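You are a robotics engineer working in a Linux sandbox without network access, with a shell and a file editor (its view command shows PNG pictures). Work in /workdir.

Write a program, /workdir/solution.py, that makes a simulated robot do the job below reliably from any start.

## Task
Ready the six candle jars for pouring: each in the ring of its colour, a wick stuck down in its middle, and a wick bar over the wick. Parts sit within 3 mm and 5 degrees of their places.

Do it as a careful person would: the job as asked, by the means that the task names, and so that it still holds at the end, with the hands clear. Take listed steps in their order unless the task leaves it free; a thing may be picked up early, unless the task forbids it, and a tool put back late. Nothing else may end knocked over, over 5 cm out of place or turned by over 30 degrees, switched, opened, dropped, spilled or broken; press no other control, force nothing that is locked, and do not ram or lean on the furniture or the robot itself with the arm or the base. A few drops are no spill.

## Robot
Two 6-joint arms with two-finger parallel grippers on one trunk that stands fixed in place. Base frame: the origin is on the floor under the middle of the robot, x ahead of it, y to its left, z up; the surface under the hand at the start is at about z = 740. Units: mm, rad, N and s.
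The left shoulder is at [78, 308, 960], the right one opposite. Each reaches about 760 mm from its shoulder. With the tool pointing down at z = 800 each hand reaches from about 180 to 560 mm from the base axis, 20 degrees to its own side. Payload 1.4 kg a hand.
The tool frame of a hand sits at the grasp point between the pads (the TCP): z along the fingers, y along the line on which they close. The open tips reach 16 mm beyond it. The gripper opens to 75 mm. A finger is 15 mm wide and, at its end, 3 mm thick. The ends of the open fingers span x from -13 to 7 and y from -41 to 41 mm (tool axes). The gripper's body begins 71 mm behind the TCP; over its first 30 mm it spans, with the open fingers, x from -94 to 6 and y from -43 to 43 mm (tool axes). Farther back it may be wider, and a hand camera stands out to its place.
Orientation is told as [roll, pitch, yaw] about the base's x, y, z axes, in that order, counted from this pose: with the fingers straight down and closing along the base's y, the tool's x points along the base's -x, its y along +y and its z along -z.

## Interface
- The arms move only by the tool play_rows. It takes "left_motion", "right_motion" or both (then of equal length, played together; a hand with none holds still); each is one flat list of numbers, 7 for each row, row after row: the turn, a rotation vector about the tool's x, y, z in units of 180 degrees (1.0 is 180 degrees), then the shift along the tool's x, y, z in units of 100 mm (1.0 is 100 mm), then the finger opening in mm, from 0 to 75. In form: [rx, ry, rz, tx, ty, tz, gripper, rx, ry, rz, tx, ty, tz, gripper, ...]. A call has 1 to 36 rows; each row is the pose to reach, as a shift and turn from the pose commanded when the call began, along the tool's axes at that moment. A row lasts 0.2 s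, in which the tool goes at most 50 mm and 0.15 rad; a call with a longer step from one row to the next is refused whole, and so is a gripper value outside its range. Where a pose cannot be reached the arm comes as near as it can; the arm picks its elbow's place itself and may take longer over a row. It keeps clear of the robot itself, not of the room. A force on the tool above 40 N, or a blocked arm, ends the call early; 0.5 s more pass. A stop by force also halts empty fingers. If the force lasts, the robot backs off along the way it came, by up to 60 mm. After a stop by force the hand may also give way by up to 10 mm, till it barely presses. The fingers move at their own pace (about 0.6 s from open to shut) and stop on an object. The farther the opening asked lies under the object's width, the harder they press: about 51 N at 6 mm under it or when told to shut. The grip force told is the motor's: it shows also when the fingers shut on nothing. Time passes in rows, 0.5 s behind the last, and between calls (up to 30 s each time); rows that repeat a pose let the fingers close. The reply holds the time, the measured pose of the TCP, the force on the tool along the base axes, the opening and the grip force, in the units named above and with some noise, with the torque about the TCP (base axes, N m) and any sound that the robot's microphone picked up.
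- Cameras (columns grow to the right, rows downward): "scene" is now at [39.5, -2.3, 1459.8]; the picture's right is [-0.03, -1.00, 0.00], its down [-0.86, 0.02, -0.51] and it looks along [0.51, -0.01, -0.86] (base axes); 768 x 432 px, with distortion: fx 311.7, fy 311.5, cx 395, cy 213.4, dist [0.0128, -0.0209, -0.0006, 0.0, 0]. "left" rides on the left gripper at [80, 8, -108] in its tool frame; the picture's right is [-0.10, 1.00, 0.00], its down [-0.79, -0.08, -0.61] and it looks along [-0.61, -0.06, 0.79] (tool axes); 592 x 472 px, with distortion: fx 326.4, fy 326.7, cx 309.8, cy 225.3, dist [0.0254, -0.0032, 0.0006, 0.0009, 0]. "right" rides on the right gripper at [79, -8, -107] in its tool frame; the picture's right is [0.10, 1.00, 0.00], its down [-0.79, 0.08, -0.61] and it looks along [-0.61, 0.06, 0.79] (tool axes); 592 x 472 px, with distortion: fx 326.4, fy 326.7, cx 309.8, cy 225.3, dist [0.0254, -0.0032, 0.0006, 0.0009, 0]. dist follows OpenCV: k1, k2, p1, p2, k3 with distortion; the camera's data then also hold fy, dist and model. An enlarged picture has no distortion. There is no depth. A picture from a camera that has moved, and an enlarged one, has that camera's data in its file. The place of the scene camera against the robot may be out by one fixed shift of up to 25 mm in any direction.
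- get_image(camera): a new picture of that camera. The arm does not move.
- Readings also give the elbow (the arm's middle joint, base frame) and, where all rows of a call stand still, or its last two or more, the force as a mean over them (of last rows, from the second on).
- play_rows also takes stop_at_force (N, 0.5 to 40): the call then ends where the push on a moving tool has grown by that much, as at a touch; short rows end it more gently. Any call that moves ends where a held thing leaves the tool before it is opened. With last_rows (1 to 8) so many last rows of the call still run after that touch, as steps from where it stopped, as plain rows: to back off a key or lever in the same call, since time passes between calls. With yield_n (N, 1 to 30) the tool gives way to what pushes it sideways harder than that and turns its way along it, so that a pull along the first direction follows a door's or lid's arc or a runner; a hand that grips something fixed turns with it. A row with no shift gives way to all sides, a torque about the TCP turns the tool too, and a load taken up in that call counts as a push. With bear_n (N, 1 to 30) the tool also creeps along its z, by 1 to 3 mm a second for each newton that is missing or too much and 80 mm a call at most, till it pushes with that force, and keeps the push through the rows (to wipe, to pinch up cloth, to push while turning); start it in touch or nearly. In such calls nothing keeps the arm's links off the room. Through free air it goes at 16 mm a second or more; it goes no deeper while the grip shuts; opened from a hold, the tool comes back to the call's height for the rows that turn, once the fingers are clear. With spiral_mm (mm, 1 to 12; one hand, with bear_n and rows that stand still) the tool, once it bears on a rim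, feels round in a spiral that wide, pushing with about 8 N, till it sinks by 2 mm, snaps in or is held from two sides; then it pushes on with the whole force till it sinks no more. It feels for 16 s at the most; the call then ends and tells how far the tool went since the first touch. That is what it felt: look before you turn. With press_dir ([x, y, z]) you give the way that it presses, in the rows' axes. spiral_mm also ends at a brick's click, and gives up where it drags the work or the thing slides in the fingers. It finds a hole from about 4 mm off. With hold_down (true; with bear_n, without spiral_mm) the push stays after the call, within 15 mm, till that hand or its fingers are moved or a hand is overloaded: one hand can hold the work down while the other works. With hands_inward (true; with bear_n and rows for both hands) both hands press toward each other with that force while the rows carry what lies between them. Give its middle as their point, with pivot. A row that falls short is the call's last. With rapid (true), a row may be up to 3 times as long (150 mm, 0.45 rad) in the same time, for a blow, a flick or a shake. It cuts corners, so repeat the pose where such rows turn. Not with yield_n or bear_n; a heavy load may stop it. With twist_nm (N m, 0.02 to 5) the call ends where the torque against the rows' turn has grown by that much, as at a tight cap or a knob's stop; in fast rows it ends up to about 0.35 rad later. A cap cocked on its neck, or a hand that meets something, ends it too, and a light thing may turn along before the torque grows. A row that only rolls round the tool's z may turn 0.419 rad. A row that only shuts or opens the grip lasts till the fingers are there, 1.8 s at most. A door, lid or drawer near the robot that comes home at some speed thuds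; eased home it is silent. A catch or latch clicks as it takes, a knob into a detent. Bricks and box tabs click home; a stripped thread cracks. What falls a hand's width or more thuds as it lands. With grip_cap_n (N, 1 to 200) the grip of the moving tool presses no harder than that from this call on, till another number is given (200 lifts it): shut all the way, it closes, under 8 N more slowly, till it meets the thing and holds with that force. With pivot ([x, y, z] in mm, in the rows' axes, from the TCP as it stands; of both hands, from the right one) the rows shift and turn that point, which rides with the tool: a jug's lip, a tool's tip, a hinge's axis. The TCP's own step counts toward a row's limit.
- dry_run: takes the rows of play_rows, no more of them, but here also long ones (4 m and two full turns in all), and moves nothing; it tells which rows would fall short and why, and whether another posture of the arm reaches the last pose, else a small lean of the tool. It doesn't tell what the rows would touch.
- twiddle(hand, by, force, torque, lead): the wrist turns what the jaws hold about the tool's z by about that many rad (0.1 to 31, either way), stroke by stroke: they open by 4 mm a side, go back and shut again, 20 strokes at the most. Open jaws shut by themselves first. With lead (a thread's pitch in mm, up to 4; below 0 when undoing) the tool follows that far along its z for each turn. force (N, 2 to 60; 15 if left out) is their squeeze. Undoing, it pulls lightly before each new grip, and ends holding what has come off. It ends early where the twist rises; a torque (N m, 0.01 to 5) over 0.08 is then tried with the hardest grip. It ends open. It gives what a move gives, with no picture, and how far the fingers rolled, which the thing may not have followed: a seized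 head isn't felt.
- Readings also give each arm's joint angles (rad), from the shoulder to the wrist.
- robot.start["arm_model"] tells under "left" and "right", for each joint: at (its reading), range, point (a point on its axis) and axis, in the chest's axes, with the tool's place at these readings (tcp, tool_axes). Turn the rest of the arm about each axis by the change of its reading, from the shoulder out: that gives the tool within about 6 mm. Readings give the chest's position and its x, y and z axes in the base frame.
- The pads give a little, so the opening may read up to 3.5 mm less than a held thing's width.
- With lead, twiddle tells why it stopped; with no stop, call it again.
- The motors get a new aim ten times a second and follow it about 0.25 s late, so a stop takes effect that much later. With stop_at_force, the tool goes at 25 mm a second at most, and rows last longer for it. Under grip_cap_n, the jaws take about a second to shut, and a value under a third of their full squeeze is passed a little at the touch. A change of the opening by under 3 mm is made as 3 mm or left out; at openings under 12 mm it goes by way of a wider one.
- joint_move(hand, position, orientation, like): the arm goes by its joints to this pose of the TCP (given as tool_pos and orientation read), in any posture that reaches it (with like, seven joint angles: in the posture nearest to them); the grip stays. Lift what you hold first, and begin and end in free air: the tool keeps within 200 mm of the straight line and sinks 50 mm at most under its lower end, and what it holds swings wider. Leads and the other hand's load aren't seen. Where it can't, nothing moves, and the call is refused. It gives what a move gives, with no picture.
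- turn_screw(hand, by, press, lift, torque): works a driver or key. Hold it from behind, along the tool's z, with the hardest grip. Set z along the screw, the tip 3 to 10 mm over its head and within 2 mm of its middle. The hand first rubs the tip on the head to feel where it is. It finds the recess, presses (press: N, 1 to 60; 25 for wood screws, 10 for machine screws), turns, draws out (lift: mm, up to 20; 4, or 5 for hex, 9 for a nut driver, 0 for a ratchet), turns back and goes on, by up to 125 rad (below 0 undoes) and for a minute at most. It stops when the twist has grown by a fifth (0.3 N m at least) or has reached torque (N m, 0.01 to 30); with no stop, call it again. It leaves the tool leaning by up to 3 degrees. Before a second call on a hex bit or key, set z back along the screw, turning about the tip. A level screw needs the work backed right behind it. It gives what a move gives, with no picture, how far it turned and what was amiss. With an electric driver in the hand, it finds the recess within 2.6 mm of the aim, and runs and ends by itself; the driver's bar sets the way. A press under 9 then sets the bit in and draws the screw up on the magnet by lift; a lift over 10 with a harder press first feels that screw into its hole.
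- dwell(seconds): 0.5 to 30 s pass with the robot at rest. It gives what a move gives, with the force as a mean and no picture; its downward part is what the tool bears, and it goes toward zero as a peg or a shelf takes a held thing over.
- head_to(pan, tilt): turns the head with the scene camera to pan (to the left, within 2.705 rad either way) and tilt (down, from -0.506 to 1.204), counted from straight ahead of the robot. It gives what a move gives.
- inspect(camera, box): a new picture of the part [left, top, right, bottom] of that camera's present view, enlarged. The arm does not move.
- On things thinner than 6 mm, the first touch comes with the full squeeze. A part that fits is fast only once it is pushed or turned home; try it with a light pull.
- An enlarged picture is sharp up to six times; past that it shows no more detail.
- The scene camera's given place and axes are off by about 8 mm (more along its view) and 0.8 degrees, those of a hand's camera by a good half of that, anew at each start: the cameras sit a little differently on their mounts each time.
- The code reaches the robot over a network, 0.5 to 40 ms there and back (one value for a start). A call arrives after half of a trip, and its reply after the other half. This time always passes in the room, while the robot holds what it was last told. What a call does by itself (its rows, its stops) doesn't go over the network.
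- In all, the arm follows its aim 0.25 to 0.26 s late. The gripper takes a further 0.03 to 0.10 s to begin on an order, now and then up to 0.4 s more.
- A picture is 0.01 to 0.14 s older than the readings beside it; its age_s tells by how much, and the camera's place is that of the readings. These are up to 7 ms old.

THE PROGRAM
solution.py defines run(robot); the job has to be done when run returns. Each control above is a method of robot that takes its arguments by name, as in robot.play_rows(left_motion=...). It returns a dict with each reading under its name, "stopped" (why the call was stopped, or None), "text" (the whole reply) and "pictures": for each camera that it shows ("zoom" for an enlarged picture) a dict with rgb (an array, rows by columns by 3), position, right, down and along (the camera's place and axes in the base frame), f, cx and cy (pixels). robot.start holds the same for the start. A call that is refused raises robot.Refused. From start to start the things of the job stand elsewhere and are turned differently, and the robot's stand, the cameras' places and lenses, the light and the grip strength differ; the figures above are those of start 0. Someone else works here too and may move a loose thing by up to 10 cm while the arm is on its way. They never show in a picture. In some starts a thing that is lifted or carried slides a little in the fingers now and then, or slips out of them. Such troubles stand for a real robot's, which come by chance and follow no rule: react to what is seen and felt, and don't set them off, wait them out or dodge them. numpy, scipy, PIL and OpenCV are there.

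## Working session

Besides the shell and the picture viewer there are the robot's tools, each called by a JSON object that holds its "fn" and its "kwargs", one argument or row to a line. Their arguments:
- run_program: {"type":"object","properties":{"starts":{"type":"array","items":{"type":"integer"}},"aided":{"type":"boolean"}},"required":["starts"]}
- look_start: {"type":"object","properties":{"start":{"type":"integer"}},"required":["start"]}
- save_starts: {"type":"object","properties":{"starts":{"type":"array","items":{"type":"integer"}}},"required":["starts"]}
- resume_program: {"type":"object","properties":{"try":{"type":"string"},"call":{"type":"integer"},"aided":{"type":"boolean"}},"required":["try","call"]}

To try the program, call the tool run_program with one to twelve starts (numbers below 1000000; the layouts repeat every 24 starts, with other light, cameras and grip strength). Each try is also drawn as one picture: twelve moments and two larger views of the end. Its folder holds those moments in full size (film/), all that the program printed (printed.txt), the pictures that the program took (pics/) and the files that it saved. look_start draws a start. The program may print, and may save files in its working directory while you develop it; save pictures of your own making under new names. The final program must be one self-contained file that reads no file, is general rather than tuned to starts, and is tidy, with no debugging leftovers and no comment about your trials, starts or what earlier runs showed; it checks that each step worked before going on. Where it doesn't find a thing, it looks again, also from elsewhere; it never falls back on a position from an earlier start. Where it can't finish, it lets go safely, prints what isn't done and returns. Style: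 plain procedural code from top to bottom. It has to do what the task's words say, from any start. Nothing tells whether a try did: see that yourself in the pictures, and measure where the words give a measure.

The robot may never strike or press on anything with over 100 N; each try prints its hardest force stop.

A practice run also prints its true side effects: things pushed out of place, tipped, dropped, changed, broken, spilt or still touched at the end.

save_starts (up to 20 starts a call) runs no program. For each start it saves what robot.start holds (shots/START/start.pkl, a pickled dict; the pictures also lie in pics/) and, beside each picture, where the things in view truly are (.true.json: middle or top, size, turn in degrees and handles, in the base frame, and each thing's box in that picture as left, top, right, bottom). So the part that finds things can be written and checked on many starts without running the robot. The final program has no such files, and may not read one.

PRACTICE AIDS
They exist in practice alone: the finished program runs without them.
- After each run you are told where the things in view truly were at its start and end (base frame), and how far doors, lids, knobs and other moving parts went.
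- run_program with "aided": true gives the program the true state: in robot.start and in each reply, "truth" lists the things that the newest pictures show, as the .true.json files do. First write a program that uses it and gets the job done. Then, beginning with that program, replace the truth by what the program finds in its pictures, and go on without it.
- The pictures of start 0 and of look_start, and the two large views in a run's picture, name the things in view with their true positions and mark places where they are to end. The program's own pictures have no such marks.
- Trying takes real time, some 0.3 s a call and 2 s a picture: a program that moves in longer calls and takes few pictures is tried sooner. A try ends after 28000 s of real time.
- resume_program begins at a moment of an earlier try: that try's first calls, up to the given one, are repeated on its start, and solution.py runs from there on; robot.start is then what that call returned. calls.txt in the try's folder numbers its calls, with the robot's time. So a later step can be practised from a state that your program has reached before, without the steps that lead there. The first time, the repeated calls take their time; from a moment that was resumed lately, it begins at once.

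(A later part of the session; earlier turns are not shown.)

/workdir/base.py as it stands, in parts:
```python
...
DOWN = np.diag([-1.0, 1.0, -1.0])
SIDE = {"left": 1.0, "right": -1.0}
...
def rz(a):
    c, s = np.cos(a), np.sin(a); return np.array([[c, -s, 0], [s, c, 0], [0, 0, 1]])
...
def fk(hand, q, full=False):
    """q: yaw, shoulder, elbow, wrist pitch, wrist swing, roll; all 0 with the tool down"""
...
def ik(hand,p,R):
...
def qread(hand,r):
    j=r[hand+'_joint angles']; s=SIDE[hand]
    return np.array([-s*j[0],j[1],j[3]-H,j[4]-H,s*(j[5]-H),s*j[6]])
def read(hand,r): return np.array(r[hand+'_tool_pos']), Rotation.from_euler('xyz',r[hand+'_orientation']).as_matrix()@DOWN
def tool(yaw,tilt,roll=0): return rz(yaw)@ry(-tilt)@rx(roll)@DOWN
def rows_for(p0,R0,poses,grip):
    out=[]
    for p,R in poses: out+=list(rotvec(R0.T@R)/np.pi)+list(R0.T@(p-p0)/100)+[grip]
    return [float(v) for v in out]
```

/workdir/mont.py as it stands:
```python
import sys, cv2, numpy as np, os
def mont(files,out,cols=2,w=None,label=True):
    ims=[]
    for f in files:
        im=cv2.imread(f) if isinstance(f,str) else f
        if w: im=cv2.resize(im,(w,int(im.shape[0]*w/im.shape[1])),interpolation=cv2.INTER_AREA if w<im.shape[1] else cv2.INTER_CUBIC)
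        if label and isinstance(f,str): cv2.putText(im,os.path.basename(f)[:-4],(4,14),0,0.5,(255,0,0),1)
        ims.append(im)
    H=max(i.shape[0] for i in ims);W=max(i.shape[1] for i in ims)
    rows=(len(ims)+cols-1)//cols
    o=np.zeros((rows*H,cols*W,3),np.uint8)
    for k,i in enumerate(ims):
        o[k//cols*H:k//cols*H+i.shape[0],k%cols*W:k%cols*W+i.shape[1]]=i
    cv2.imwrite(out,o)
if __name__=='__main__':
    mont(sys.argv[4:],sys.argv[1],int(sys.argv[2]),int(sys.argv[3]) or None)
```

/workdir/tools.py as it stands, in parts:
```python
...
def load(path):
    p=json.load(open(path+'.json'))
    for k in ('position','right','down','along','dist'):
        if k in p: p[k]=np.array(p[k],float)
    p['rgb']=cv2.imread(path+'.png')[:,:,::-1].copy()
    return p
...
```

{"fn": "run_program", "kwargs": {
  "starts": [3],
  "aided": true
}}

```text
start 3: the program ran to its end; ended at 224 s after 242 calls; force stops 0; side effects: none; picture: runs/009_start3/film.png
truly, at the start (base frame, mm): candle jar middle [319.0, 328.0, 770.0], turned -21.0 degrees; tabbed wick middle [345.0, -209.0, 789.0], turned -109.0 degrees; wick bar middle [600.0, -210.0, 747.0], turned -5.0 degrees; candle jar middle [355.0, 40.0, 770.0], turned -156.0 degrees; tabbed wick middle [326.0, -266.0, 789.0], turned -109.0 degrees; wick bar middle [568.0, -252.0, 747.0], turned -1.0 degrees; candle jar middle [493.0, 372.0, 770.0], turned -174.0 degrees; tabbed wick middle [306.0, -323.0, 789.0], turned -109.0 degrees; wick bar middle [521.0, -307.0, 747.0], turned 15.0 degrees; candle jar middle [505.0, 233.0, 770.0], turned -49.0 degrees; tabbed wick middle [402.0, -229.0, 789.0], turned -109.0 degrees; wick bar middle [504.0, -383.0, 747.0], turned -24.0 degrees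; candle jar middle [728.0, 324.0, 770.0], turned -63.0 degrees; tabbed wick middle [383.0, -286.0, 789.0], turned -109.0 degrees; wick bar middle [674.0, -332.0, 747.0], turned -17.0 degrees; candle jar middle [635.0, 302.0, 770.0], turned 92.0 degrees
truly, at the end (base frame, mm): candle jar middle [319.0, 328.0, 770.0], turned -21.0 degrees; tabbed wick middle [345.0, -209.0, 789.0], turned -109.0 degrees; wick bar middle [600.0, -210.0, 747.0], turned -5.0 degrees; candle jar middle [355.0, 40.0, 770.0], turned -156.0 degrees; tabbed wick middle [326.0, -266.0, 789.0], turned -109.0 degrees; wick bar middle [568.0, -252.0, 747.0], turned -1.0 degrees; candle jar middle [493.0, 372.0, 770.0], turned -174.0 degrees; tabbed wick middle [306.0, -323.0, 789.0], turned -109.0 degrees; wick bar middle [521.0, -307.0, 747.0], turned 15.0 degrees; candle jar middle [505.0, 233.0, 770.0], turned -49.0 degrees; tabbed wick middle [402.0, -229.0, 789.0], turned -109.0 degrees; candle jar middle [728.0, 324.0, 770.0], turned -63.0 degrees; tabbed wick middle [383.0, -286.0, 789.0], turned -109.0 degrees; wick bar middle [674.0, -332.0, 747.0], turned -17.0 degrees; candle jar middle [635.0, 302.0, 770.0], turned 92.0 degrees; tabbed wick middle [363.0, -342.0, 789.0], turned -109.0 degrees
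0 [5.2 2.  2.8 1.4 3.2 3.6 1.  0.9]
1 [5.7 1.3 2.4 0.6 1.3 1.3 0.6 1.4]
0 [7.3 0.9 1.9 2.9 2.7 1.7 1.5 0.9]
1 [11.8  5.9  2.1  1.1  7.1  1.6  2.3  1.5]
0 [3.8 1.2 1.3 0.8 3.8 3.6 3.4 4.2]
1 [13.2  4.4  0.6  4.1  3.5  1.4  2.1  1.8]
0 [7.2 2.5 0.8 2.5 2.3 3.2 1.8 1.4]
1 [9.3 0.6 3.  0.8 2.  3.6 1.  1.4]
0 [10.1  1.5  2.4  2.2  2.2  2.   1.3  1.9]
1 [7.8 0.9 1.5 2.5 1.1 5.3 4.9 4.4]
0 [4.7 1.3 0.5 1.  0.6 0.7 0.9 3.7]
1 [10.6  2.4  5.7  2.7  4.3  5.5  6.1  4.3]
0 [5.4 1.2 4.5 2.4 1.  1.  1.  1. ]
1 [6.6 1.  3.  1.  1.5 0.9 1.6 1.1]
0 [5.7 1.  1.5 1.5 3.  2.2 0.8 0.4]
1 [8.3 2.3 7.  4.6 0.8 4.8 3.6 4.4]
270.1108021736145
```

```bash
cd /workdir; python3 - <<'EOF'
import pickle,numpy as np,glob
np.set_printoptions(precision=1,suppress=True,linewidth=200)
L=pickle.load(open(sorted(glob.glob('runs/*_start3/log.pkl'))[-1],'rb'))
q0=L[0][3]
for l in L[:10]: print(l[0],l[2],(l[4]-q0)*1000,l[5])
for j in range(5):
    S=[l for l in L if l[0]=='step%d'%j]
    print(j,'cmd',np.array([(l[3]-q0)[j]*1000 for l in S]));print('   q ',np.array([(l[4]-q0)[j]*1000 for l in S])); print('  others std',np.std([(l[4]-q0)*1000 for l in S],axis=0))
EOF
```

```text
arr 9.9 [ -1.4 -26.   37.5  -8.5   1.1  -3. ] [566.2 -52.4 932.3]
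hold 10.6 [ -1.1 -25.2  35.1  -7.    1.   -3.3] [566.2 -52.2 932.5]
hold 11.3 [ -0.9 -24.7  33.9  -6.2   0.9  -3.5] [566.2 -52.1 932.6]
hold 12.0 [ -1.1 -24.7  33.9  -6.2   2.   -1.6] [566.2 -52.1 932.6]
hold 12.8 [ -1.2 -25.8  36.3  -8.5   2.   -1.5] [566.3 -52.1 932.6]
hold 13.5 [ -1.  -25.5  35.7  -8.2   2.   -1.7] [566.3 -52.  932.6]
hold 14.2 [ -1.  -25.4  35.1  -7.7   2.   -1.7] [566.3 -52.  932.7]
holdlong 16.9 [ -0.9 -24.4  33.3  -6.9   1.9  -1.8] [566.4 -51.9 932.7]
holdlong 19.6 [ -0.7 -22.1  27.8  -3.7   1.8  -1.9] [566.6 -51.7 933. ]
holdlong 22.3 [ -0.7 -20.9  25.4  -2.4   1.8  -2. ] [566.7 -51.6 933.1]
0 cmd [  6.  12.  18.  24.  30.  33.  36.  30.  24.  18.  12.   6.   0.  -6.  -9. -12.   0.]
   q  [ 0.2  6.4 13.5 20.6 25.4 28.7 31.3 29.  25.7 23.9 16.7 11.7  6.  -1.9 -3.7 -7.7 -3.1]
  others std [12.8  2.9  9.7  6.4  1.2  0.9]
1 cmd [  6.  12.  18.  24.  30.  33.  36.  30.  24.  18.  12.   6.   0.  -6.  -9. -12.   0.]
   q  [-6.6  1.2  4.1 12.3 15.6 13.5 19.3 23.6 30.9 28.9 27.7 21.2 17.  11.7 11.4 -0.9  1.7]
  others std [ 0.8 10.7  9.4  6.8  0.9  0.6]
2 cmd [  6.  12.  18.  24.  30.  33.  36.  30.  24.  18.  12.   6.   0.  -6.  -9. -12.   0.]
   q  [  5.6   9.5   5.   32.3  53.7  51.3  49.6  30.   31.1  19.9  16.8   6.8 -26.1 -14.9 -15.6 -25.  -15.6]
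  others std [ 0.9  2.8 25.5  7.   1.1  0.6]
3 cmd [  6.  12.  18.  24.  30.  33.  36.  30.  24.  18.  12.   6.   0.  -6.  -9. -12.   0.]
   q  [ 6.5  2.8 19.3 23.3 33.6 28.5 35.7 42.5 42.6 30.4 19.3 17.4  1.1  7.8 12.6 -6.3  5.2]
  others std [ 1.2  2.5 11.5 14.5  1.1  0.7]
4 cmd [  6.  12.  18.  24.  30.  33.  36.  30.  24.  18.  12.   6.   0.  -6.  -9. -12.   0.]
   q  [ 1.6  7.4  9.7 14.  19.7 25.4 26.  26.3 24.5 21.2 22.7 13.7 13.6 -0.  -0.  -0.4  0.8]
  others std [0.7 2.1 9.2 5.8 9.9 0.5]
```

```bash
cd /workdir; python3 - <<'EOF'
from base import *
import pickle,glob
np.set_printoptions(precision=1,suppress=True,linewidth=200)
L=pickle.load(open(sorted(glob.glob('runs/*_start3/log.pkl'))[-1],'rb'))
q0=L[0][3]; print(np.degrees(q0), np.degrees(q0[2]+BEND))
p0=fk('right',q0)[0]; M=rz(q0[0])
for l in [l for l in L if l[0] in('step2','step3')]:
    print(l[0],(l[3]-q0)[1:4]*1000,(l[4]-q0)[1:4]*1000,((fk('right',l[3])[0]-p0)@M)[::2],((l[5]-p0)@M)[::2],(np.array(l[6])@M)[::2])
k=[i for i,l in enumerate(L) if l[0]=='first']
for i in (k[4],k[11]):
  qs=L[i][3];p0=fk('right',qs)[0]; M=rz(qs[0]); print(np.degrees(qs[2]+BEND))
  for l in L[i:i+8]: print(l[0],(l[3]-qs)*1000,(l[4]-qs)*1000,((fk('right',l[3])[0]-p0)@M),((l[5]-p0)@M),(np.array(l[6])@M))
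EOF
```

```text
[ 26.1  52.9 -48.  -36.4   0.1   0.2] 28.24446873029596
step2 [0. 6. 0.] [ 3.5  5.6 -0.1] [-1.1 -2. ] [-1.2 -3.8] [-11.8  -3.1]
step2 [ 0. 12.  0.] [ 1.6  9.5 -2.1] [-2.3 -4. ] [-1.4 -3.9] [2.7 2. ]
step2 [ 0. 18.  0.] [ 5.8  5.  11.2] [-3.5 -6. ] [-3.7 -5.8] [-6.7 -1.3]
step2 [ 0. 24.  0.] [-3.1 32.3 -6.2] [-4.6 -8. ] [-4.7 -8.6] [9.  1.6]
step2 [ 0. 30.  0.] [ -1.3  53.7 -10.3] [ -5.8 -10. ] [ -8.2 -16.3] [-10.1  -3.4]
step2 [ 0. 33.  0.] [-2.  51.3 -7.3] [ -6.4 -11. ] [ -8.4 -15.4] [-3.9 -1.4]
step2 [ 0. 36.  0.] [-1.3 49.6 -6.3] [ -7. -12.] [ -8.3 -15.3] [-2.1 -0.5]
step2 [ 0. 30.  0.] [ 0.9 30.   2.1] [ -5.8 -10. ] [ -6.3 -10.7] [-5.2 -2.1]
step2 [ 0. 24.  0.] [ 1.3 31.1 -2.4] [-4.6 -8. ] [ -5.5 -10.9] [-3.4 -1.5]
step2 [ 0. 18.  0.] [ 3.7 19.9  3.3] [-3.5 -6. ] [-4.7 -9. ] [-4.8 -2.1]
step2 [ 0. 12.  0.] [ 1.5 16.8  0.7] [-2.3 -4. ] [-3.4 -6.5] [0.7 0.3]
step2 [0. 6. 0.] [0.6 6.8 4.6] [-1.1 -2. ] [-2.4 -3. ] [6.4 1.3]
step2 [0. 0. 0.] [  5.  -26.1  14. ] [0. 0.] [1.5 4.8] [9.9 2.5]
step2 [ 0. -6.  0.] [  3.4 -14.9   6.5] [1.1 2. ] [1.2 2.6] [4.3 2.9]
step2 [ 0. -9.  0.] [  4.2 -15.6   6.4] [1.7 3. ] [1.3 2.4] [-4.4 -1.1]
step2 [  0. -12.   0.] [  6.6 -25.   11.4] [2.2 4.1] [1.9 3.8] [-5.6 -2.5]
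step2 [0. 0. 0.] [  5.2 -15.6   9.5] [0. 0.] [0.6 1.6] [-0.8 -0.6]
step3 [0. 0. 6.] [ 2.9 -3.4  6.5] [-1.4 -0.5] [-0.9 -1. ] [8.7 2.1]
step3 [ 0.  0. 12.] [ 2.  20.2  2.8] [-2.7 -1. ] [-4.6 -8.1] [-9.9 -3.6]
step3 [ 0.  0. 18.] [ 3.7 -1.9 19.3] [-4.1 -1.5] [-4.2 -3. ] [-5.2 -1.1]
step3 [ 0.  0. 24.] [ 4.8 -5.1 23.3] [-5.5 -2. ] [-4.5 -2.9] [1.8 1. ]
step3 [ 0.  0. 30.] [ 0.5  1.  33.6] [-6.9 -2.5] [-7.9 -3.4] [4.3 0.4]
step3 [ 0.  0. 33.] [-2.4  6.8 28.5] [-7.6 -2.8] [-7.8 -3.4] [9.6 3.5]
step3 [ 0.  0. 36.] [ 2.3 -1.  35.7] [-8.3 -3. ] [-8.1 -3.9] [-1.8 -0.7]
step3 [ 0.  0. 30.] [  3.7 -16.2  42.5] [-6.9 -2.5] [-6.8 -0.2] [5.1 1.9]
step3 [ 0.  0. 24.] [  5.3 -27.9  42.6] [-5.5 -2. ] [-4.7  2.8] [8.9 3.5]
step3 [ 0.  0. 18.] [  3.5 -21.8  30.4] [-4.1 -1.5] [-2.9  2.8] [1.6 1.6]
step3 [ 0.  0. 12.] [ 3.  -6.3 19.3] [-2.7 -1. ] [-3.3 -1.2] [3.4 1.5]
step3 [0. 0. 6.] [ 3.6 -7.  17.4] [-1.4 -0.5] [-2.8 -1.1] [1.2 0.2]
step3 [0. 0. 0.] [-0.9  3.8  1.1] [0. 0.] [-0.9 -0.9] [11.3  3.3]
step3 [ 0.  0. -6.] [  6.  -11.8   7.8] [1.4 0.5] [0.3 0. ] [-14.8  -4.8]
step3 [ 0.  0. -9.] [  8.8 -24.4  12.6] [2.  0.8] [1.4 2.3] [-4.1 -1. ]
step3 [  0.   0. -12.] [ 2.9 -6.7 -6.3] [2.7 1.1] [2.6 1.2] [4.2 2.5]
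step3 [0. 0. 0.] [ 3.9 -7.2  5.2] [0. 0.] [ 0.  -0.2] [3.1 0.1]
57.9594860858015
first [0. 0. 0. 0. 0. 0.] [ 4.4 -3.7 -5.3  7.  -3.  -4.4] [0. 0. 0.] [0.2 2.1 3.1] [3.5 1.6 1.3]
it0 [-4.4  3.7  5.3 -7.   3.   4.4] [ 0.1 -2.1  7.3 -5.2 -2.5 -0.8] [-0.2 -2.1 -3.1] [-0.7 -0.3 -0.9] [1.6 0.3 1.6]
it0 [-4.5  5.8 -2.  -1.8  5.5  5.2] [-0.9 -2.3  6.8 -4.5 -2.6 -0.8] [ 0.5 -1.8 -2.2] [-0.7 -0.9 -0.7] [0.7 0.7 0.2]
it0 [-3.6  8.1 -8.8  2.7  8.1  6. ] [-0.7 -3.3  8.1 -6.8 -1.1 -0.2] [ 1.1 -0.9 -1.5] [-0.4 -0.5 -0.4] [-7.6 -0.2 -1. ]
it0 [ -3.   11.3 -16.9   9.5   9.2   6.2] [ -0.6   3.  -16.2   9.2  -1.    1.5] [ 1.5 -0.4 -1.1] [ 2.1 -0.6  3.1] [-5.6  0.2  0.4]
it0 [-2.3  8.3 -0.6  0.4 10.2  4.7] [ -1.5   0.9 -10.9   4.    3.5   2.1] [-0.6  0.2 -4.2] [ 2.  -0.3  2.9] [-5.5  0.6  1.1]
it0 [-0.9  7.3 10.3 -3.7  6.7  2.6] [-0.8  0.7  9.  -4.7  3.1  1.6] [-2.7  0.5 -7.1] [-1.5 -0.  -3. ] [3.6 1.2 2.6]
it0 [-0.   6.7  1.3  1.   3.7  1. ] [-1.1  1.   8.1  0.9  3.2  1.8] [-1.2  0.5 -4.1] [-2.5 -0.1 -3.4] [-4.6  0.2 -1. ]
60.42827063169803
first [0. 0. 0. 0. 0. 0.] [ -2.6 -12.8 -14.9  15.7  -3.2  -0.3] [0. 0. 0.] [ 1.6 -1.9 10.3] [6.3 0.1 2.1]
it1 [  3.5  12.8  14.9 -15.7   6.3   0. ] [ 0.  -5.4 15.  -8.6 -0.6 -0.8] [ -1.9   2.9 -10.3] [-1.8 -0.  -1.5] [ 0.6 -0.6  3.4]
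it1 [ 3.5 18.1 -7.7  6.3  6.3  6.3] [-0.   4.1  8.9 -1.   0.6  0.9] [-0.9  2.7 -7.5] [-2.6  0.  -5.1] [-6.4 -0.  -0.1]
it1 [  3.5  -9.8 -16.6   7.3   6.3  -6.3] [-0.4  0.7  4.6  1.8 -0.  -3. ] [ 3.7  3.2 10.2] [-1.7 -0.1 -2.1] [-2.6 -0.2 -2.8]
it1 [  3.5  -9.8 -21.2  -6.3   6.3   6.3] [ 0.9 -0.3 -5.9 -6.8 -0.8  1.8] [ 8.   2.7 13.2] [3.2 0.3 2.9] [ 8.6 -0.8 -1.4]
it1 [-3.5 -9.8  7.7  6.3  6.3 -6.3] [-1.2 -1.7 15.7 -3.   1.3 -4. ] [-2.7 -0.6  1.8] [-3.6 -0.3 -4.2] [ 2.7  0.8 -0.4]
it1 [ 3.5  9.8 -8.   9.3 -6.3  6.3] [-0.1 -1.  13.2  2.7  0.6  1. ] [-0.7  0.6 -3.3] [-4.3 -0.  -4.3] [-5.9  0.5 -0.9]
it1 [  3.5  10.8 -21.2  -6.3  -6.3  -6.3] [  0.4   0.2 -10.5   1.3  -0.8  -1.2] [6.4 1.2 2.3] [2.6 0.2 3.4] [-5.9 -0.7 -1.2]
```

```bash
cd /workdir; cat > exp4.py <<'EOF'
import pickle
def run(robot):
    import time; T0=time.time(); log=[]; cmd={}
    which={293:0,318:1}.get(int(robot.start['left_tool_pos'][0]))
    if which is None: which=2+[int(x) for x in WH].index(int(robot.start['left_tool_pos'][0]))
    park={h:np.array([0.9*SIDE[h],-0.2,0.2,-0.25,0,0]) for h in SIDE}
    for h in SIDE:
        p,R=fk(h,park[h]); robot.joint_move(hand=h,position=[float(v) for v in p],orientation=[float(v) for v in Rotation.from_matrix(R@DOWN).as_euler('xyz')]); cmd[h]=park[h]
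    def play(h,qs,tag):
        r=robot.play_rows(**{h+'_motion':rows_for(*fk(h,cmd[h]),[fk(h,x) for x in qs],75)}); cmd[h]=qs[-1]
        log.append((tag,h,r['time_s'],qs[-1].copy(),qread(h,r),read(h,r)[0],r[h+'_wrist_force'],r[h+'_elbow']))
        return r
    def goq(h,q,hold=0,n=None,tag=''):
        q0=cmd[h]; n=n or int(np.ceil(max(np.abs(q-q0).sum()/0.13,np.linalg.norm(fk(h,q)[0]-fk(h,q0)[0])/35,1)))
        qs=[q0+(q-q0)*(i+1)/n for i in range(n)]+[q]*hold
        for i in range(0,len(qs),30): r=play(h,qs[i:i+30],tag)
        return r
    h='right'
    P=np.array([560,-100,880.]); R=tool(.38,.65); q0=ik(h,P,R)
    goq(h,q0,tag='arr')
    if which in (0,1):
        for j in (1,2,3):
            for d in list(range(4,50,4))+list(range(44,-20,-4))+[0]:
                q=q0.copy(); q[j]+=d/1000; goq(h,q,n=1 if which==0 else 3,hold=0 if which==0 else 1,tag='step%d'%j)
    if which==2:
        for n in (1,4):
          for rep in range(2):
            goq(h,ik(h,P+[0,0,50],R),tag='up')
            for d in range(45,-1,-3): goq(h,ik(h,P+[0,0,d],R),n=n,tag='desc%d'%n)
        for d in list(range(1,12))+list(range(10,-6,-1)): goq(h,ik(h,P+[d*.93,d*.37,0],R),n=1,tag='rad')
    if which==3:
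        rng=np.random.default_rng(0); D=np.array([6,16,14,10,10,10])/1000
        for rep in range(24):
            q=ik(h,P+rng.uniform(-8,8,3),R); goq(h,q,tag='pre')
            amp=[(1.5,-1.2,.9,-.6,.3,0),(2,-1.7,1.4,-1.1,.8,-.5,.2,0),(1,-1,1,-1,1,-1,0)][rep%3]
            play(h,[q+a*D*[1,1,-1,1,1,1] for a in amp],'dith%d'%(rep%3))
    print(which,time.time()-T0)
    pickle.dump(log,open('log.pkl','wb'))
EOF
(cat base.py; python3 -c "
import pickle
print('WH=',[pickle.load(open(f'shots/{s}/start.pkl','rb'))['left_tool_pos'][0] for s in (2,3)])"; cat exp4.py) > solution.py; grep WH= solution.py
```

```text
WH= [256.0, 321.7]
```

{"fn": "run_program", "kwargs": {
  "starts": [0,1,2,3],
  "aided": true
}}

```text
start 0: the program ran to its end; ended at 73 s after 90 calls; force stops 0; side effects: none; picture: runs/010_start0/film.png
truly, at the start (base frame, mm): candle jar middle [517.0, 211.0, 770.0], turned -45.0 degrees; tabbed wick middle [377.0, -306.0, 789.0], turned -108.0 degrees; wick bar middle [559.0, -293.0, 747.0], turned 13.0 degrees; candle jar middle [303.0, -108.0, 770.0], turned 122.0 degrees; tabbed wick middle [359.0, -363.0, 789.0], turned -108.0 degrees; wick bar middle [562.0, -372.0, 747.0], turned 5.0 degrees; candle jar middle [685.0, 166.0, 770.0], turned -120.0 degrees; tabbed wick middle [340.0, -420.0, 789.0], turned -108.0 degrees; wick bar middle [663.0, -318.0, 747.0], turned -85.0 degrees; candle jar middle [578.0, 342.0, 770.0], turned -28.0 degrees; tabbed wick middle [434.0, -324.0, 789.0], turned -108.0 degrees; wick bar middle [560.0, -430.0, 747.0], turned 10.0 degrees; candle jar middle [350.0, 404.0, 770.0], turned -88.0 degrees; tabbed wick middle [416.0, -381.0, 789.0], turned -108.0 degrees; wick bar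 middle [656.0, -503.0, 747.0], turned -13.0 degrees; candle jar middle [402.0, 80.0, 770.0], turned 150.0 degrees
truly, at the end (base frame, mm): candle jar middle [517.0, 211.0, 770.0], turned -45.0 degrees; tabbed wick middle [377.0, -306.0, 789.0], turned -108.0 degrees; wick bar middle [559.0, -293.0, 747.0], turned 13.0 degrees; candle jar middle [303.0, -108.0, 770.0], turned 122.0 degrees; tabbed wick middle [359.0, -363.0, 789.0], turned -108.0 degrees; wick bar middle [562.0, -372.0, 747.0], turned 5.0 degrees; candle jar middle [685.0, 166.0, 770.0], turned -120.0 degrees; tabbed wick middle [340.0, -420.0, 789.0], turned -108.0 degrees; wick bar middle [663.0, -318.0, 747.0], turned -85.0 degrees; candle jar middle [578.0, 342.0, 770.0], turned -28.0 degrees; tabbed wick middle [434.0, -324.0, 789.0], turned -108.0 degrees; wick bar middle [560.0, -430.0, 747.0], turned 10.0 degrees; candle jar middle [350.0, 404.0, 770.0], turned -88.0 degrees; tabbed wick middle [416.0, -381.0, 789.0], turned -108.0 degrees; candle jar middle [402.0, 80.0, 770.0], turned 150.0 degrees; wick bar middle [698.0, -451.0, 747.0], turned 1.0 degrees
0 86.14979720115662

start 1: the program ran to its end; ended at 124 s after 90 calls; force stops 0; side effects: none; picture: runs/010_start1/film.png
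truly, at the start (base frame, mm): candle jar middle [377.0, 417.0, 770.0], turned 139.0 degrees; tabbed wick middle [415.0, -225.0, 789.0], turned -104.0 degrees; wick bar middle [698.0, -96.0, 747.0], turned 92.0 degrees; candle jar middle [529.0, 289.0, 770.0], turned -10.0 degrees; tabbed wick middle [400.0, -284.0, 789.0], turned -104.0 degrees; wick bar middle [657.0, -237.0, 747.0], turned 137.0 degrees; candle jar middle [614.0, 201.0, 770.0], turned -56.0 degrees; tabbed wick middle [386.0, -342.0, 789.0], turned -104.0 degrees; wick bar middle [589.0, -311.0, 747.0], turned -9.0 degrees; candle jar middle [500.0, 462.0, 770.0], turned 94.0 degrees; tabbed wick middle [473.0, -240.0, 789.0], turned -104.0 degrees; wick bar middle [707.0, -319.0, 747.0], turned -27.0 degrees; candle jar middle [623.0, 329.0, 770.0], turned 147.0 degrees; tabbed wick middle [458.0, -298.0, 789.0], turned -104.0 degrees; wick bar middle [571.0, -372.0, 747.0], turned 30.0 degrees; candle jar middle [312.0, 291.0, 770.0], turned -55.0 degrees
truly, at the end (base frame, mm): candle jar middle [377.0, 417.0, 770.0], turned 139.0 degrees; tabbed wick middle [415.0, -225.0, 789.0], turned -104.0 degrees; wick bar middle [698.0, -96.0, 747.0], turned 92.0 degrees; candle jar middle [529.0, 289.0, 770.0], turned -10.0 degrees; tabbed wick middle [400.0, -284.0, 789.0], turned -104.0 degrees; wick bar middle [657.0, -237.0, 747.0], turned 137.0 degrees; candle jar middle [614.0, 201.0, 770.0], turned -56.0 degrees; tabbed wick middle [386.0, -342.0, 789.0], turned -104.0 degrees; wick bar middle [589.0, -311.0, 747.0], turned -9.0 degrees; candle jar middle [500.0, 462.0, 770.0], turned 94.0 degrees; tabbed wick middle [473.0, -240.0, 789.0], turned -104.0 degrees; wick bar middle [707.0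, -319.0, 747.0], turned -27.0 degrees; candle jar middle [623.0, 329.0, 770.0], turned 147.0 degrees; tabbed wick middle [458.0, -298.0, 789.0], turned -104.0 degrees; wick bar middle [571.0, -372.0, 747.0], turned 30.0 degrees; candle jar middle [312.0, 291.0, 770.0], turned -55.0 degrees
1 136.32812476158142

start 2: the program ran to its end; ended at 99 s after 98 calls; force stops 0; side effects: none; picture: runs/010_start2/film.png
truly, at the start (base frame, mm): candle jar middle [728.0, 355.0, 770.0], turned 6.0 degrees; tabbed wick middle [324.0, -126.0, 789.0], turned -67.0 degrees; wick bar middle [539.0, -123.0, 747.0], turned 4.0 degrees; candle jar middle [338.0, 301.0, 770.0], turned 117.0 degrees; tabbed wick middle [348.0, -181.0, 789.0], turned -67.0 degrees; wick bar middle [616.0, -125.0, 747.0], turned -101.0 degrees; candle jar middle [328.0, 182.0, 770.0], turned -166.0 degrees; tabbed wick middle [372.0, -236.0, 789.0], turned -67.0 degrees; wick bar middle [553.0, -237.0, 747.0], turned 18.0 degrees; candle jar middle [628.0, 404.0, 770.0], turned -118.0 degrees; tabbed wick middle [379.0, -102.0, 789.0], turned -67.0 degrees; wick bar middle [703.0, -222.0, 747.0], turned -156.0 degrees; candle jar middle [526.0, 295.0, 770.0], turned -35.0 degrees; tabbed wick middle [403.0, -157.0, 789.0], turned -67.0 degrees; wick bar middle [517.0, -340.0, 747.0], turned -156.0 degrees; candle jar middle [501.0, 490.0, 770.0], turned 169.0 degrees
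truly, at the end (base frame, mm): candle jar middle [728.0, 355.0, 770.0], turned 6.0 degrees; tabbed wick middle [324.0, -126.0, 789.0], turned -67.0 degrees; wick bar middle [539.0, -123.0, 747.0], turned 4.0 degrees; candle jar middle [338.0, 301.0, 770.0], turned 117.0 degrees; tabbed wick middle [348.0, -181.0, 789.0], turned -67.0 degrees; wick bar middle [616.0, -125.0, 747.0], turned -101.0 degrees; candle jar middle [328.0, 182.0, 770.0], turned -166.0 degrees; tabbed wick middle [372.0, -236.0, 789.0], turned -67.0 degrees; wick bar middle [553.0, -237.0, 747.0], turned 18.0 degrees; candle jar middle [628.0, 404.0, 770.0], turned -118.0 degrees; tabbed wick middle [379.0, -102.0, 789.0], turned -67.0 degrees; candle jar middle [526.0, 295.0, 770.0], turned -35.0 degrees; tabbed wick middle [403.0, -157.0, 789.0], turned -67.0 degrees; candle jar middle [501.0, 490.0, 770.0], turned 169.0 degrees; tabbed wick middle [427.0, -213.0, 789.0], turned -67.0 degrees; wick plate middle [376.0, -169.0, 742.0], turned -67.0 degrees
2 112.4624695777893

start 3: the program ran to its end; ended at 73 s after 51 calls; force stops 0; side effects: none; picture: runs/010_start3/film.png
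truly, at the start (base frame, mm): candle jar middle [319.0, 328.0, 770.0], turned -21.0 degrees; tabbed wick middle [345.0, -209.0, 789.0], turned -109.0 degrees; wick bar middle [600.0, -210.0, 747.0], turned -5.0 degrees; candle jar middle [355.0, 40.0, 770.0], turned -156.0 degrees; tabbed wick middle [326.0, -266.0, 789.0], turned -109.0 degrees; wick bar middle [568.0, -252.0, 747.0], turned -1.0 degrees; candle jar middle [493.0, 372.0, 770.0], turned -174.0 degrees; tabbed wick middle [306.0, -323.0, 789.0], turned -109.0 degrees; wick bar middle [521.0, -307.0, 747.0], turned 15.0 degrees; candle jar middle [505.0, 233.0, 770.0], turned -49.0 degrees; tabbed wick middle [402.0, -229.0, 789.0], turned -109.0 degrees; wick bar middle [504.0, -383.0, 747.0], turned -24.0 degrees; candle jar middle [728.0, 324.0, 770.0], turned -63.0 degrees; tabbed wick middle [383.0, -286.0, 789.0], turned -109.0 degrees; wick bar middle [674.0, -332.0, 747.0], turned -17.0 degrees; candle jar middle [635.0, 302.0, 770.0], turned 92.0 degrees
truly, at the end (base frame, mm): candle jar middle [319.0, 328.0, 770.0], turned -21.0 degrees; tabbed wick middle [345.0, -209.0, 789.0], turned -109.0 degrees; wick bar middle [600.0, -210.0, 747.0], turned -5.0 degrees; candle jar middle [355.0, 40.0, 770.0], turned -156.0 degrees; tabbed wick middle [326.0, -266.0, 789.0], turned -109.0 degrees; wick bar middle [568.0, -252.0, 747.0], turned -1.0 degrees; candle jar middle [493.0, 372.0, 770.0], turned -174.0 degrees; tabbed wick middle [306.0, -323.0, 789.0], turned -109.0 degrees; wick bar middle [521.0, -307.0, 747.0], turned 15.0 degrees; candle jar middle [505.0, 233.0, 770.0], turned -49.0 degrees; tabbed wick middle [402.0, -229.0, 789.0], turned -109.0 degrees; wick bar middle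 [504.0, -383.0, 747.0], turned -24.0 degrees; candle jar middle [728.0, 324.0, 770.0], turned -63.0 degrees; tabbed wick middle [383.0, -286.0, 789.0], turned -109.0 degrees; wick bar middle [674.0, -332.0, 747.0], turned -17.0 degrees; candle jar middle [635.0, 302.0, 770.0], turned 92.0 degrees
3 83.9328842163086
```

```bash
cd /workdir; python3 - <<'EOF'
from base import *
import pickle,glob
np.set_printoptions(precision=1,suppress=True,linewidth=250)
for s in range(4):
    L=pickle.load(open(sorted(glob.glob(f'runs/*_start{s}/log.pkl'))[-1],'rb'))
    q0=[l for l in L if l[0]=='arr'][-1][3]
    if s<2:
      for j in (1,2,3):
        S=[l for l in L if l[0]=='step%d'%j]
        if s==0 and j==1: print('cmd',np.array([(l[3]-q0)[j]*1000 for l in S]).round().astype(int))
        for k in (1,2,3): print(s,j,k,np.array([(l[4]-l[3])[k]*1000 for l in S]).round().astype(int))
    else:
      for tag in ('desc1','desc4','rad','pre','dith0','dith1','dith2'):
        S=[l for l in L if l[0]==tag]
        if S:
          E=np.array([(l[5]-fk('right',l[3])[0])@rz(q0[0]) for l in S])
          if s==2: print(tag,'rad',E[:,0]);print('   z',E[:,2])
          else: print(tag,E.mean(0),E.std(0))
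EOF
```

```text
cmd [  4   8  12  16  20  24  28  32  36  40  44  48  44  40  36  32  28  24  20  16  12   8   4   0  -4  -8 -12 -16   0]
0 1 1 [-13 -14 -13 -15 -14 -12 -13 -15 -17 -11 -11 -15 -11  -7  -3   1   5   9  11  15  19  21  25  24  17  20  22  21   5]
0 1 2 [11 11  6  6  6  6  6  6  6  4  6  6  4  4  4  4  4  4  2  0  2  2  0  0  0  0  0  0  0]
0 1 3 [ 0  0  4 -1  0  0  0 -1 -1  2  2 -1  0  0  0 -3 -3 -1 -5 -1 -1 -1  0  0 -1  2  2  2  0]
0 2 1 [5 5 5 5 5 5 5 5 5 5 5 5 5 5 5 5 5 5 5 5 3 5 5 3 5 5 5 5 3]
0 2 2 [-4 -6 -1 -5  0 -1 -1 -2 -1  2  0  1  4  8  8  9 13 11  7  7 11  8 12  6  8 12  4  6 -7]
0 2 3 [-1  0 -1 -1 -1 -3 -5 -5 -5 -7 -7 -7 -7 -3  0 -3 -1 -1  0  2  0  2  2  2  4  2  2  2  0]
0 3 1 [5 5 3 5 3 3 5 3 3 3 3 3 3 3 5 5 3 5 3 3 3 5 3 5 5 5 3 3 3]
0 3 2 [-5 -3 -1 -1 -1 -1 -1 -1 -1 -1 -1  0  0  0  0  0  0  0  0  0  0  0  0  0 -1  0  0 -1  0]
0 3 3 [ -4  -2  -6  -3  -7  -8  -5  -7  -6 -10 -12  -9  -5   1  -4   2   0   4   8   5   4   8   2   6  10   1   5   9  -7]
1 1 1 [-19 -16 -20 -13 -14 -16 -11 -15 -14 -13 -15  -7  -4   0   4   8  12  16  18  22  21  25  20  22  23  21  24  19   3]
1 1 2 [20 14 14  6  6  6  6  6  6  6  6  0  0  0 -1 -1 -1 -1 -1 -1 -1 -1 -1 -5 -5 -5 -5 -1  0]
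1 1 3 [ 0 -3 -3  0  0 -1 -1 -1 -3 -1 -1  2  0  2 -5 -3 -1 -1  0  2  0  0  0  2  4  0  0 -3 -1]
1 2 1 [3 3 3 3 3 3 3 3 3 3 3 3 3 3 3 1 3 3 3 3 3 3 3 3 3 3 3 3 3]
1 2 2 [-4  5  1  2 -2 -4 -7 -4 -1  4  4  0  4  8  5  3  4  6  8  7  2  6  7  9  3  7  4  8 -3]
1 2 3 [-3 -5 -5 -5 -5  4  4  0  0 -1 -1 -1 -1 -1  2  2  2  2 -3 -1  4  4 -3 -3  0 -1  0  0 -1]
1 3 1 [3 3 3 1 1 1 1 1 1 1 1 1 1 1 1 1 1 1 1 1 1 1 1 1 1 1 1 1 1]
1 3 2 [-3 -3 -3  0  2  2  2  2  4  4  4  4  4  4  4  4  2 -1 -3  0  0  0  0  0  0  0  0  0  4]
1 3 3 [ -5  -4  -5  -7 -13 -11 -12 -14  -2  -6 -10  -4  -2   2   6   0   4   8  12   2   6  10   2   6  10   7  11   4  -7]
desc1 rad [2.  2.6 1.8 3.  3.1 3.5 4.4 4.3 5.  5.4 5.7 6.5 6.9 6.8 7.6 7.8 1.8 2.8 2.9 3.3 3.3 3.5 4.1 4.7 5.6 5.8 6.5 7.1 6.4 7.2 7.2 8.2]
   z [ 89.6  92.1  90.2  92.   92.8  92.2  93.6  93.7  95.6  95.8  96.3  98.5  98.6  99.2 100.4 100.6  89.1  91.5  91.5  90.6  91.2  91.2  91.6  93.   94.4  95.4  96.7  98.2  96.5  98.6  99.  100.1]
desc4 rad [2.6 2.5 2.8 3.4 4.  3.9 4.5 5.2 5.3 6.1 6.5 6.4 6.9 7.5 8.1 8.8 2.9 3.1 3.3 3.7 4.3 4.3 4.5 5.1 5.7 6.2 6.4 6.7 7.  7.5 8.5 9. ]
   z [ 88.4  89.5  89.3  89.5  90.9  90.9  93.1  94.2  93.4  95.2  96.2  97.   96.5  98.4  99.6 101.   88.8  89.   90.6  90.9  92.   90.7  90.4  92.3  92.8  94.3  94.1  95.9  96.2  98.5 100.1 101.4]
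rad rad [ 8.2  7.3  6.3  7.4  7.1  6.9  7.8  8.8  8.4  7.5  8.3  9.3 10.4 11.3 11.3  9.9  9.9  9.4  9.2  9.7 10.   9.6  9.6  9.3 10.   9.8  9.4]
   z [99.2 97.3 95.4 94.6 94.5 94.6 95.6 96.6 97.  97.  97.1 97.5 97.2 97.2 94.9 90.1 88.1 84.7 83.3 82.8 82.7 82.  82.8 82.7 81.9 81.4 81.6]
pre [-1.2  0.3 -3.2] [1.9 1.5 6.2]
dith0 [-0.6  0.1 -2.4] [1.  1.  2.8]
dith1 [-1.7 -0.3 -4.1] [0.8 0.6 1.4]
dith2 [-0.8 -0.4 -2.5] [1.1 1.3 2.5]
```

```bash
cd /workdir
python3 - <<'EOF'
from base import *
import pickle,glob
np.set_printoptions(precision=2,suppress=True,linewidth=250)
for s in (2,3):
  L=pickle.load(open(f'runs/010_start{s}/log.pkl','rb'))
  for l in L[:3]: print(l[0],l[2],l[3],l[4],l[5],l[7])
EOF
head -5 runs/010_start2/calls.txt
```

```text
arr 8.8 [ 0.38  0.68 -0.16 -1.16 -0.   -0.  ] [ 0.63  0.6  -0.33 -1.06  0.06 -0.05] [507.1  41.1 972.2] [197.0, -200.0, 1178.0]
up 9.9 [ 0.38  0.64 -0.3  -0.99 -0.   -0.  ] [ 0.63  0.6  -0.5  -0.9   0.06 -0.05] [ 505.3   39.2 1013.9] [197.0, -200.0, 1178.0]
desc1 10.6 [ 0.38  0.64 -0.28 -1.01 -0.   -0.  ] [ 0.63  0.6  -0.5  -0.9   0.06 -0.05] [ 506.5   39.  1014.6] [197.0, -201.1, 1178.0]
arr 8.6 [ 0.38  0.68 -0.16 -1.16 -0.   -0.  ] [ 0.38  0.66 -0.15 -1.15  0.    0.01] [ 555.9 -103.6  882.7] [229.0, -232.9, 1168.9]
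pre 9.3 [ 0.37  0.69 -0.15 -1.19  0.01  0.01] [ 0.37  0.67 -0.15 -1.17  0.01  0.01] [ 559.1 -104.4  878.6] [231.0, -232.9, 1167.0]
dith0 11.0 [ 0.37  0.69 -0.15 -1.19  0.01  0.01] [ 0.37  0.69 -0.15 -1.18  0.    0.01] [ 561.6 -103.5  873.5] [234.1, -231.9, 1164.1]
1 1.0 s joint_move
2 2.8 s joint_move
3 8.8 s play_rows
4 9.9 s play_rows
5 10.6 s play_rows
```

```bash
cd /workdir; head -3 runs/010_start3/calls.txt; python3 - <<'EOF'
from base import *
import pickle
np.set_printoptions(precision=2,suppress=True,linewidth=250)
L=pickle.load(open('runs/010_start2/log.pkl','rb')); l=L[0]
d=pickle.load(open('shots/2/start.pkl','rb')); print(qread('right',d),d['right_tool_pos'])
def T(p,R): M=np.eye(4);M[:3,:3]=R;M[:3,3]=p;return M
park=np.array([-0.9,-0.2,0.2,-0.25,0,0])
M=T(*fk('right',l[4]))@np.linalg.inv(T(*fk('right',l[3])))@T(*fk('right',park))
print(ik('right',M[:3,3],M[:3,:3]),M[:3,3],fk('right',park)[0])
EOF
ls runs/010_start2/film; python3 mont.py v/a.png 2 500 runs/010_start2/film/0[01]_*.png
```

```text
1 1.7 s joint_move
2 2.7 s joint_move
3 8.6 s play_rows
[ 0.56  0.31 -0.03 -0.29  0.01 -0.56] [315.1, -109.2, 959.9]
[-0.73 -0.17  0.16 -0.2   0.17  0.04] [ 246.18 -431.38 1040.13] [ 202.58 -479.67 1035.02]
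00_0s.png
01_14s.png
02_19s.png
03_30s.png
04_41s.png
05_52s.png
06_57s.png
07_68s.png
08_78s.png
09_89s.png
10_94s.png
11_99s.png
```

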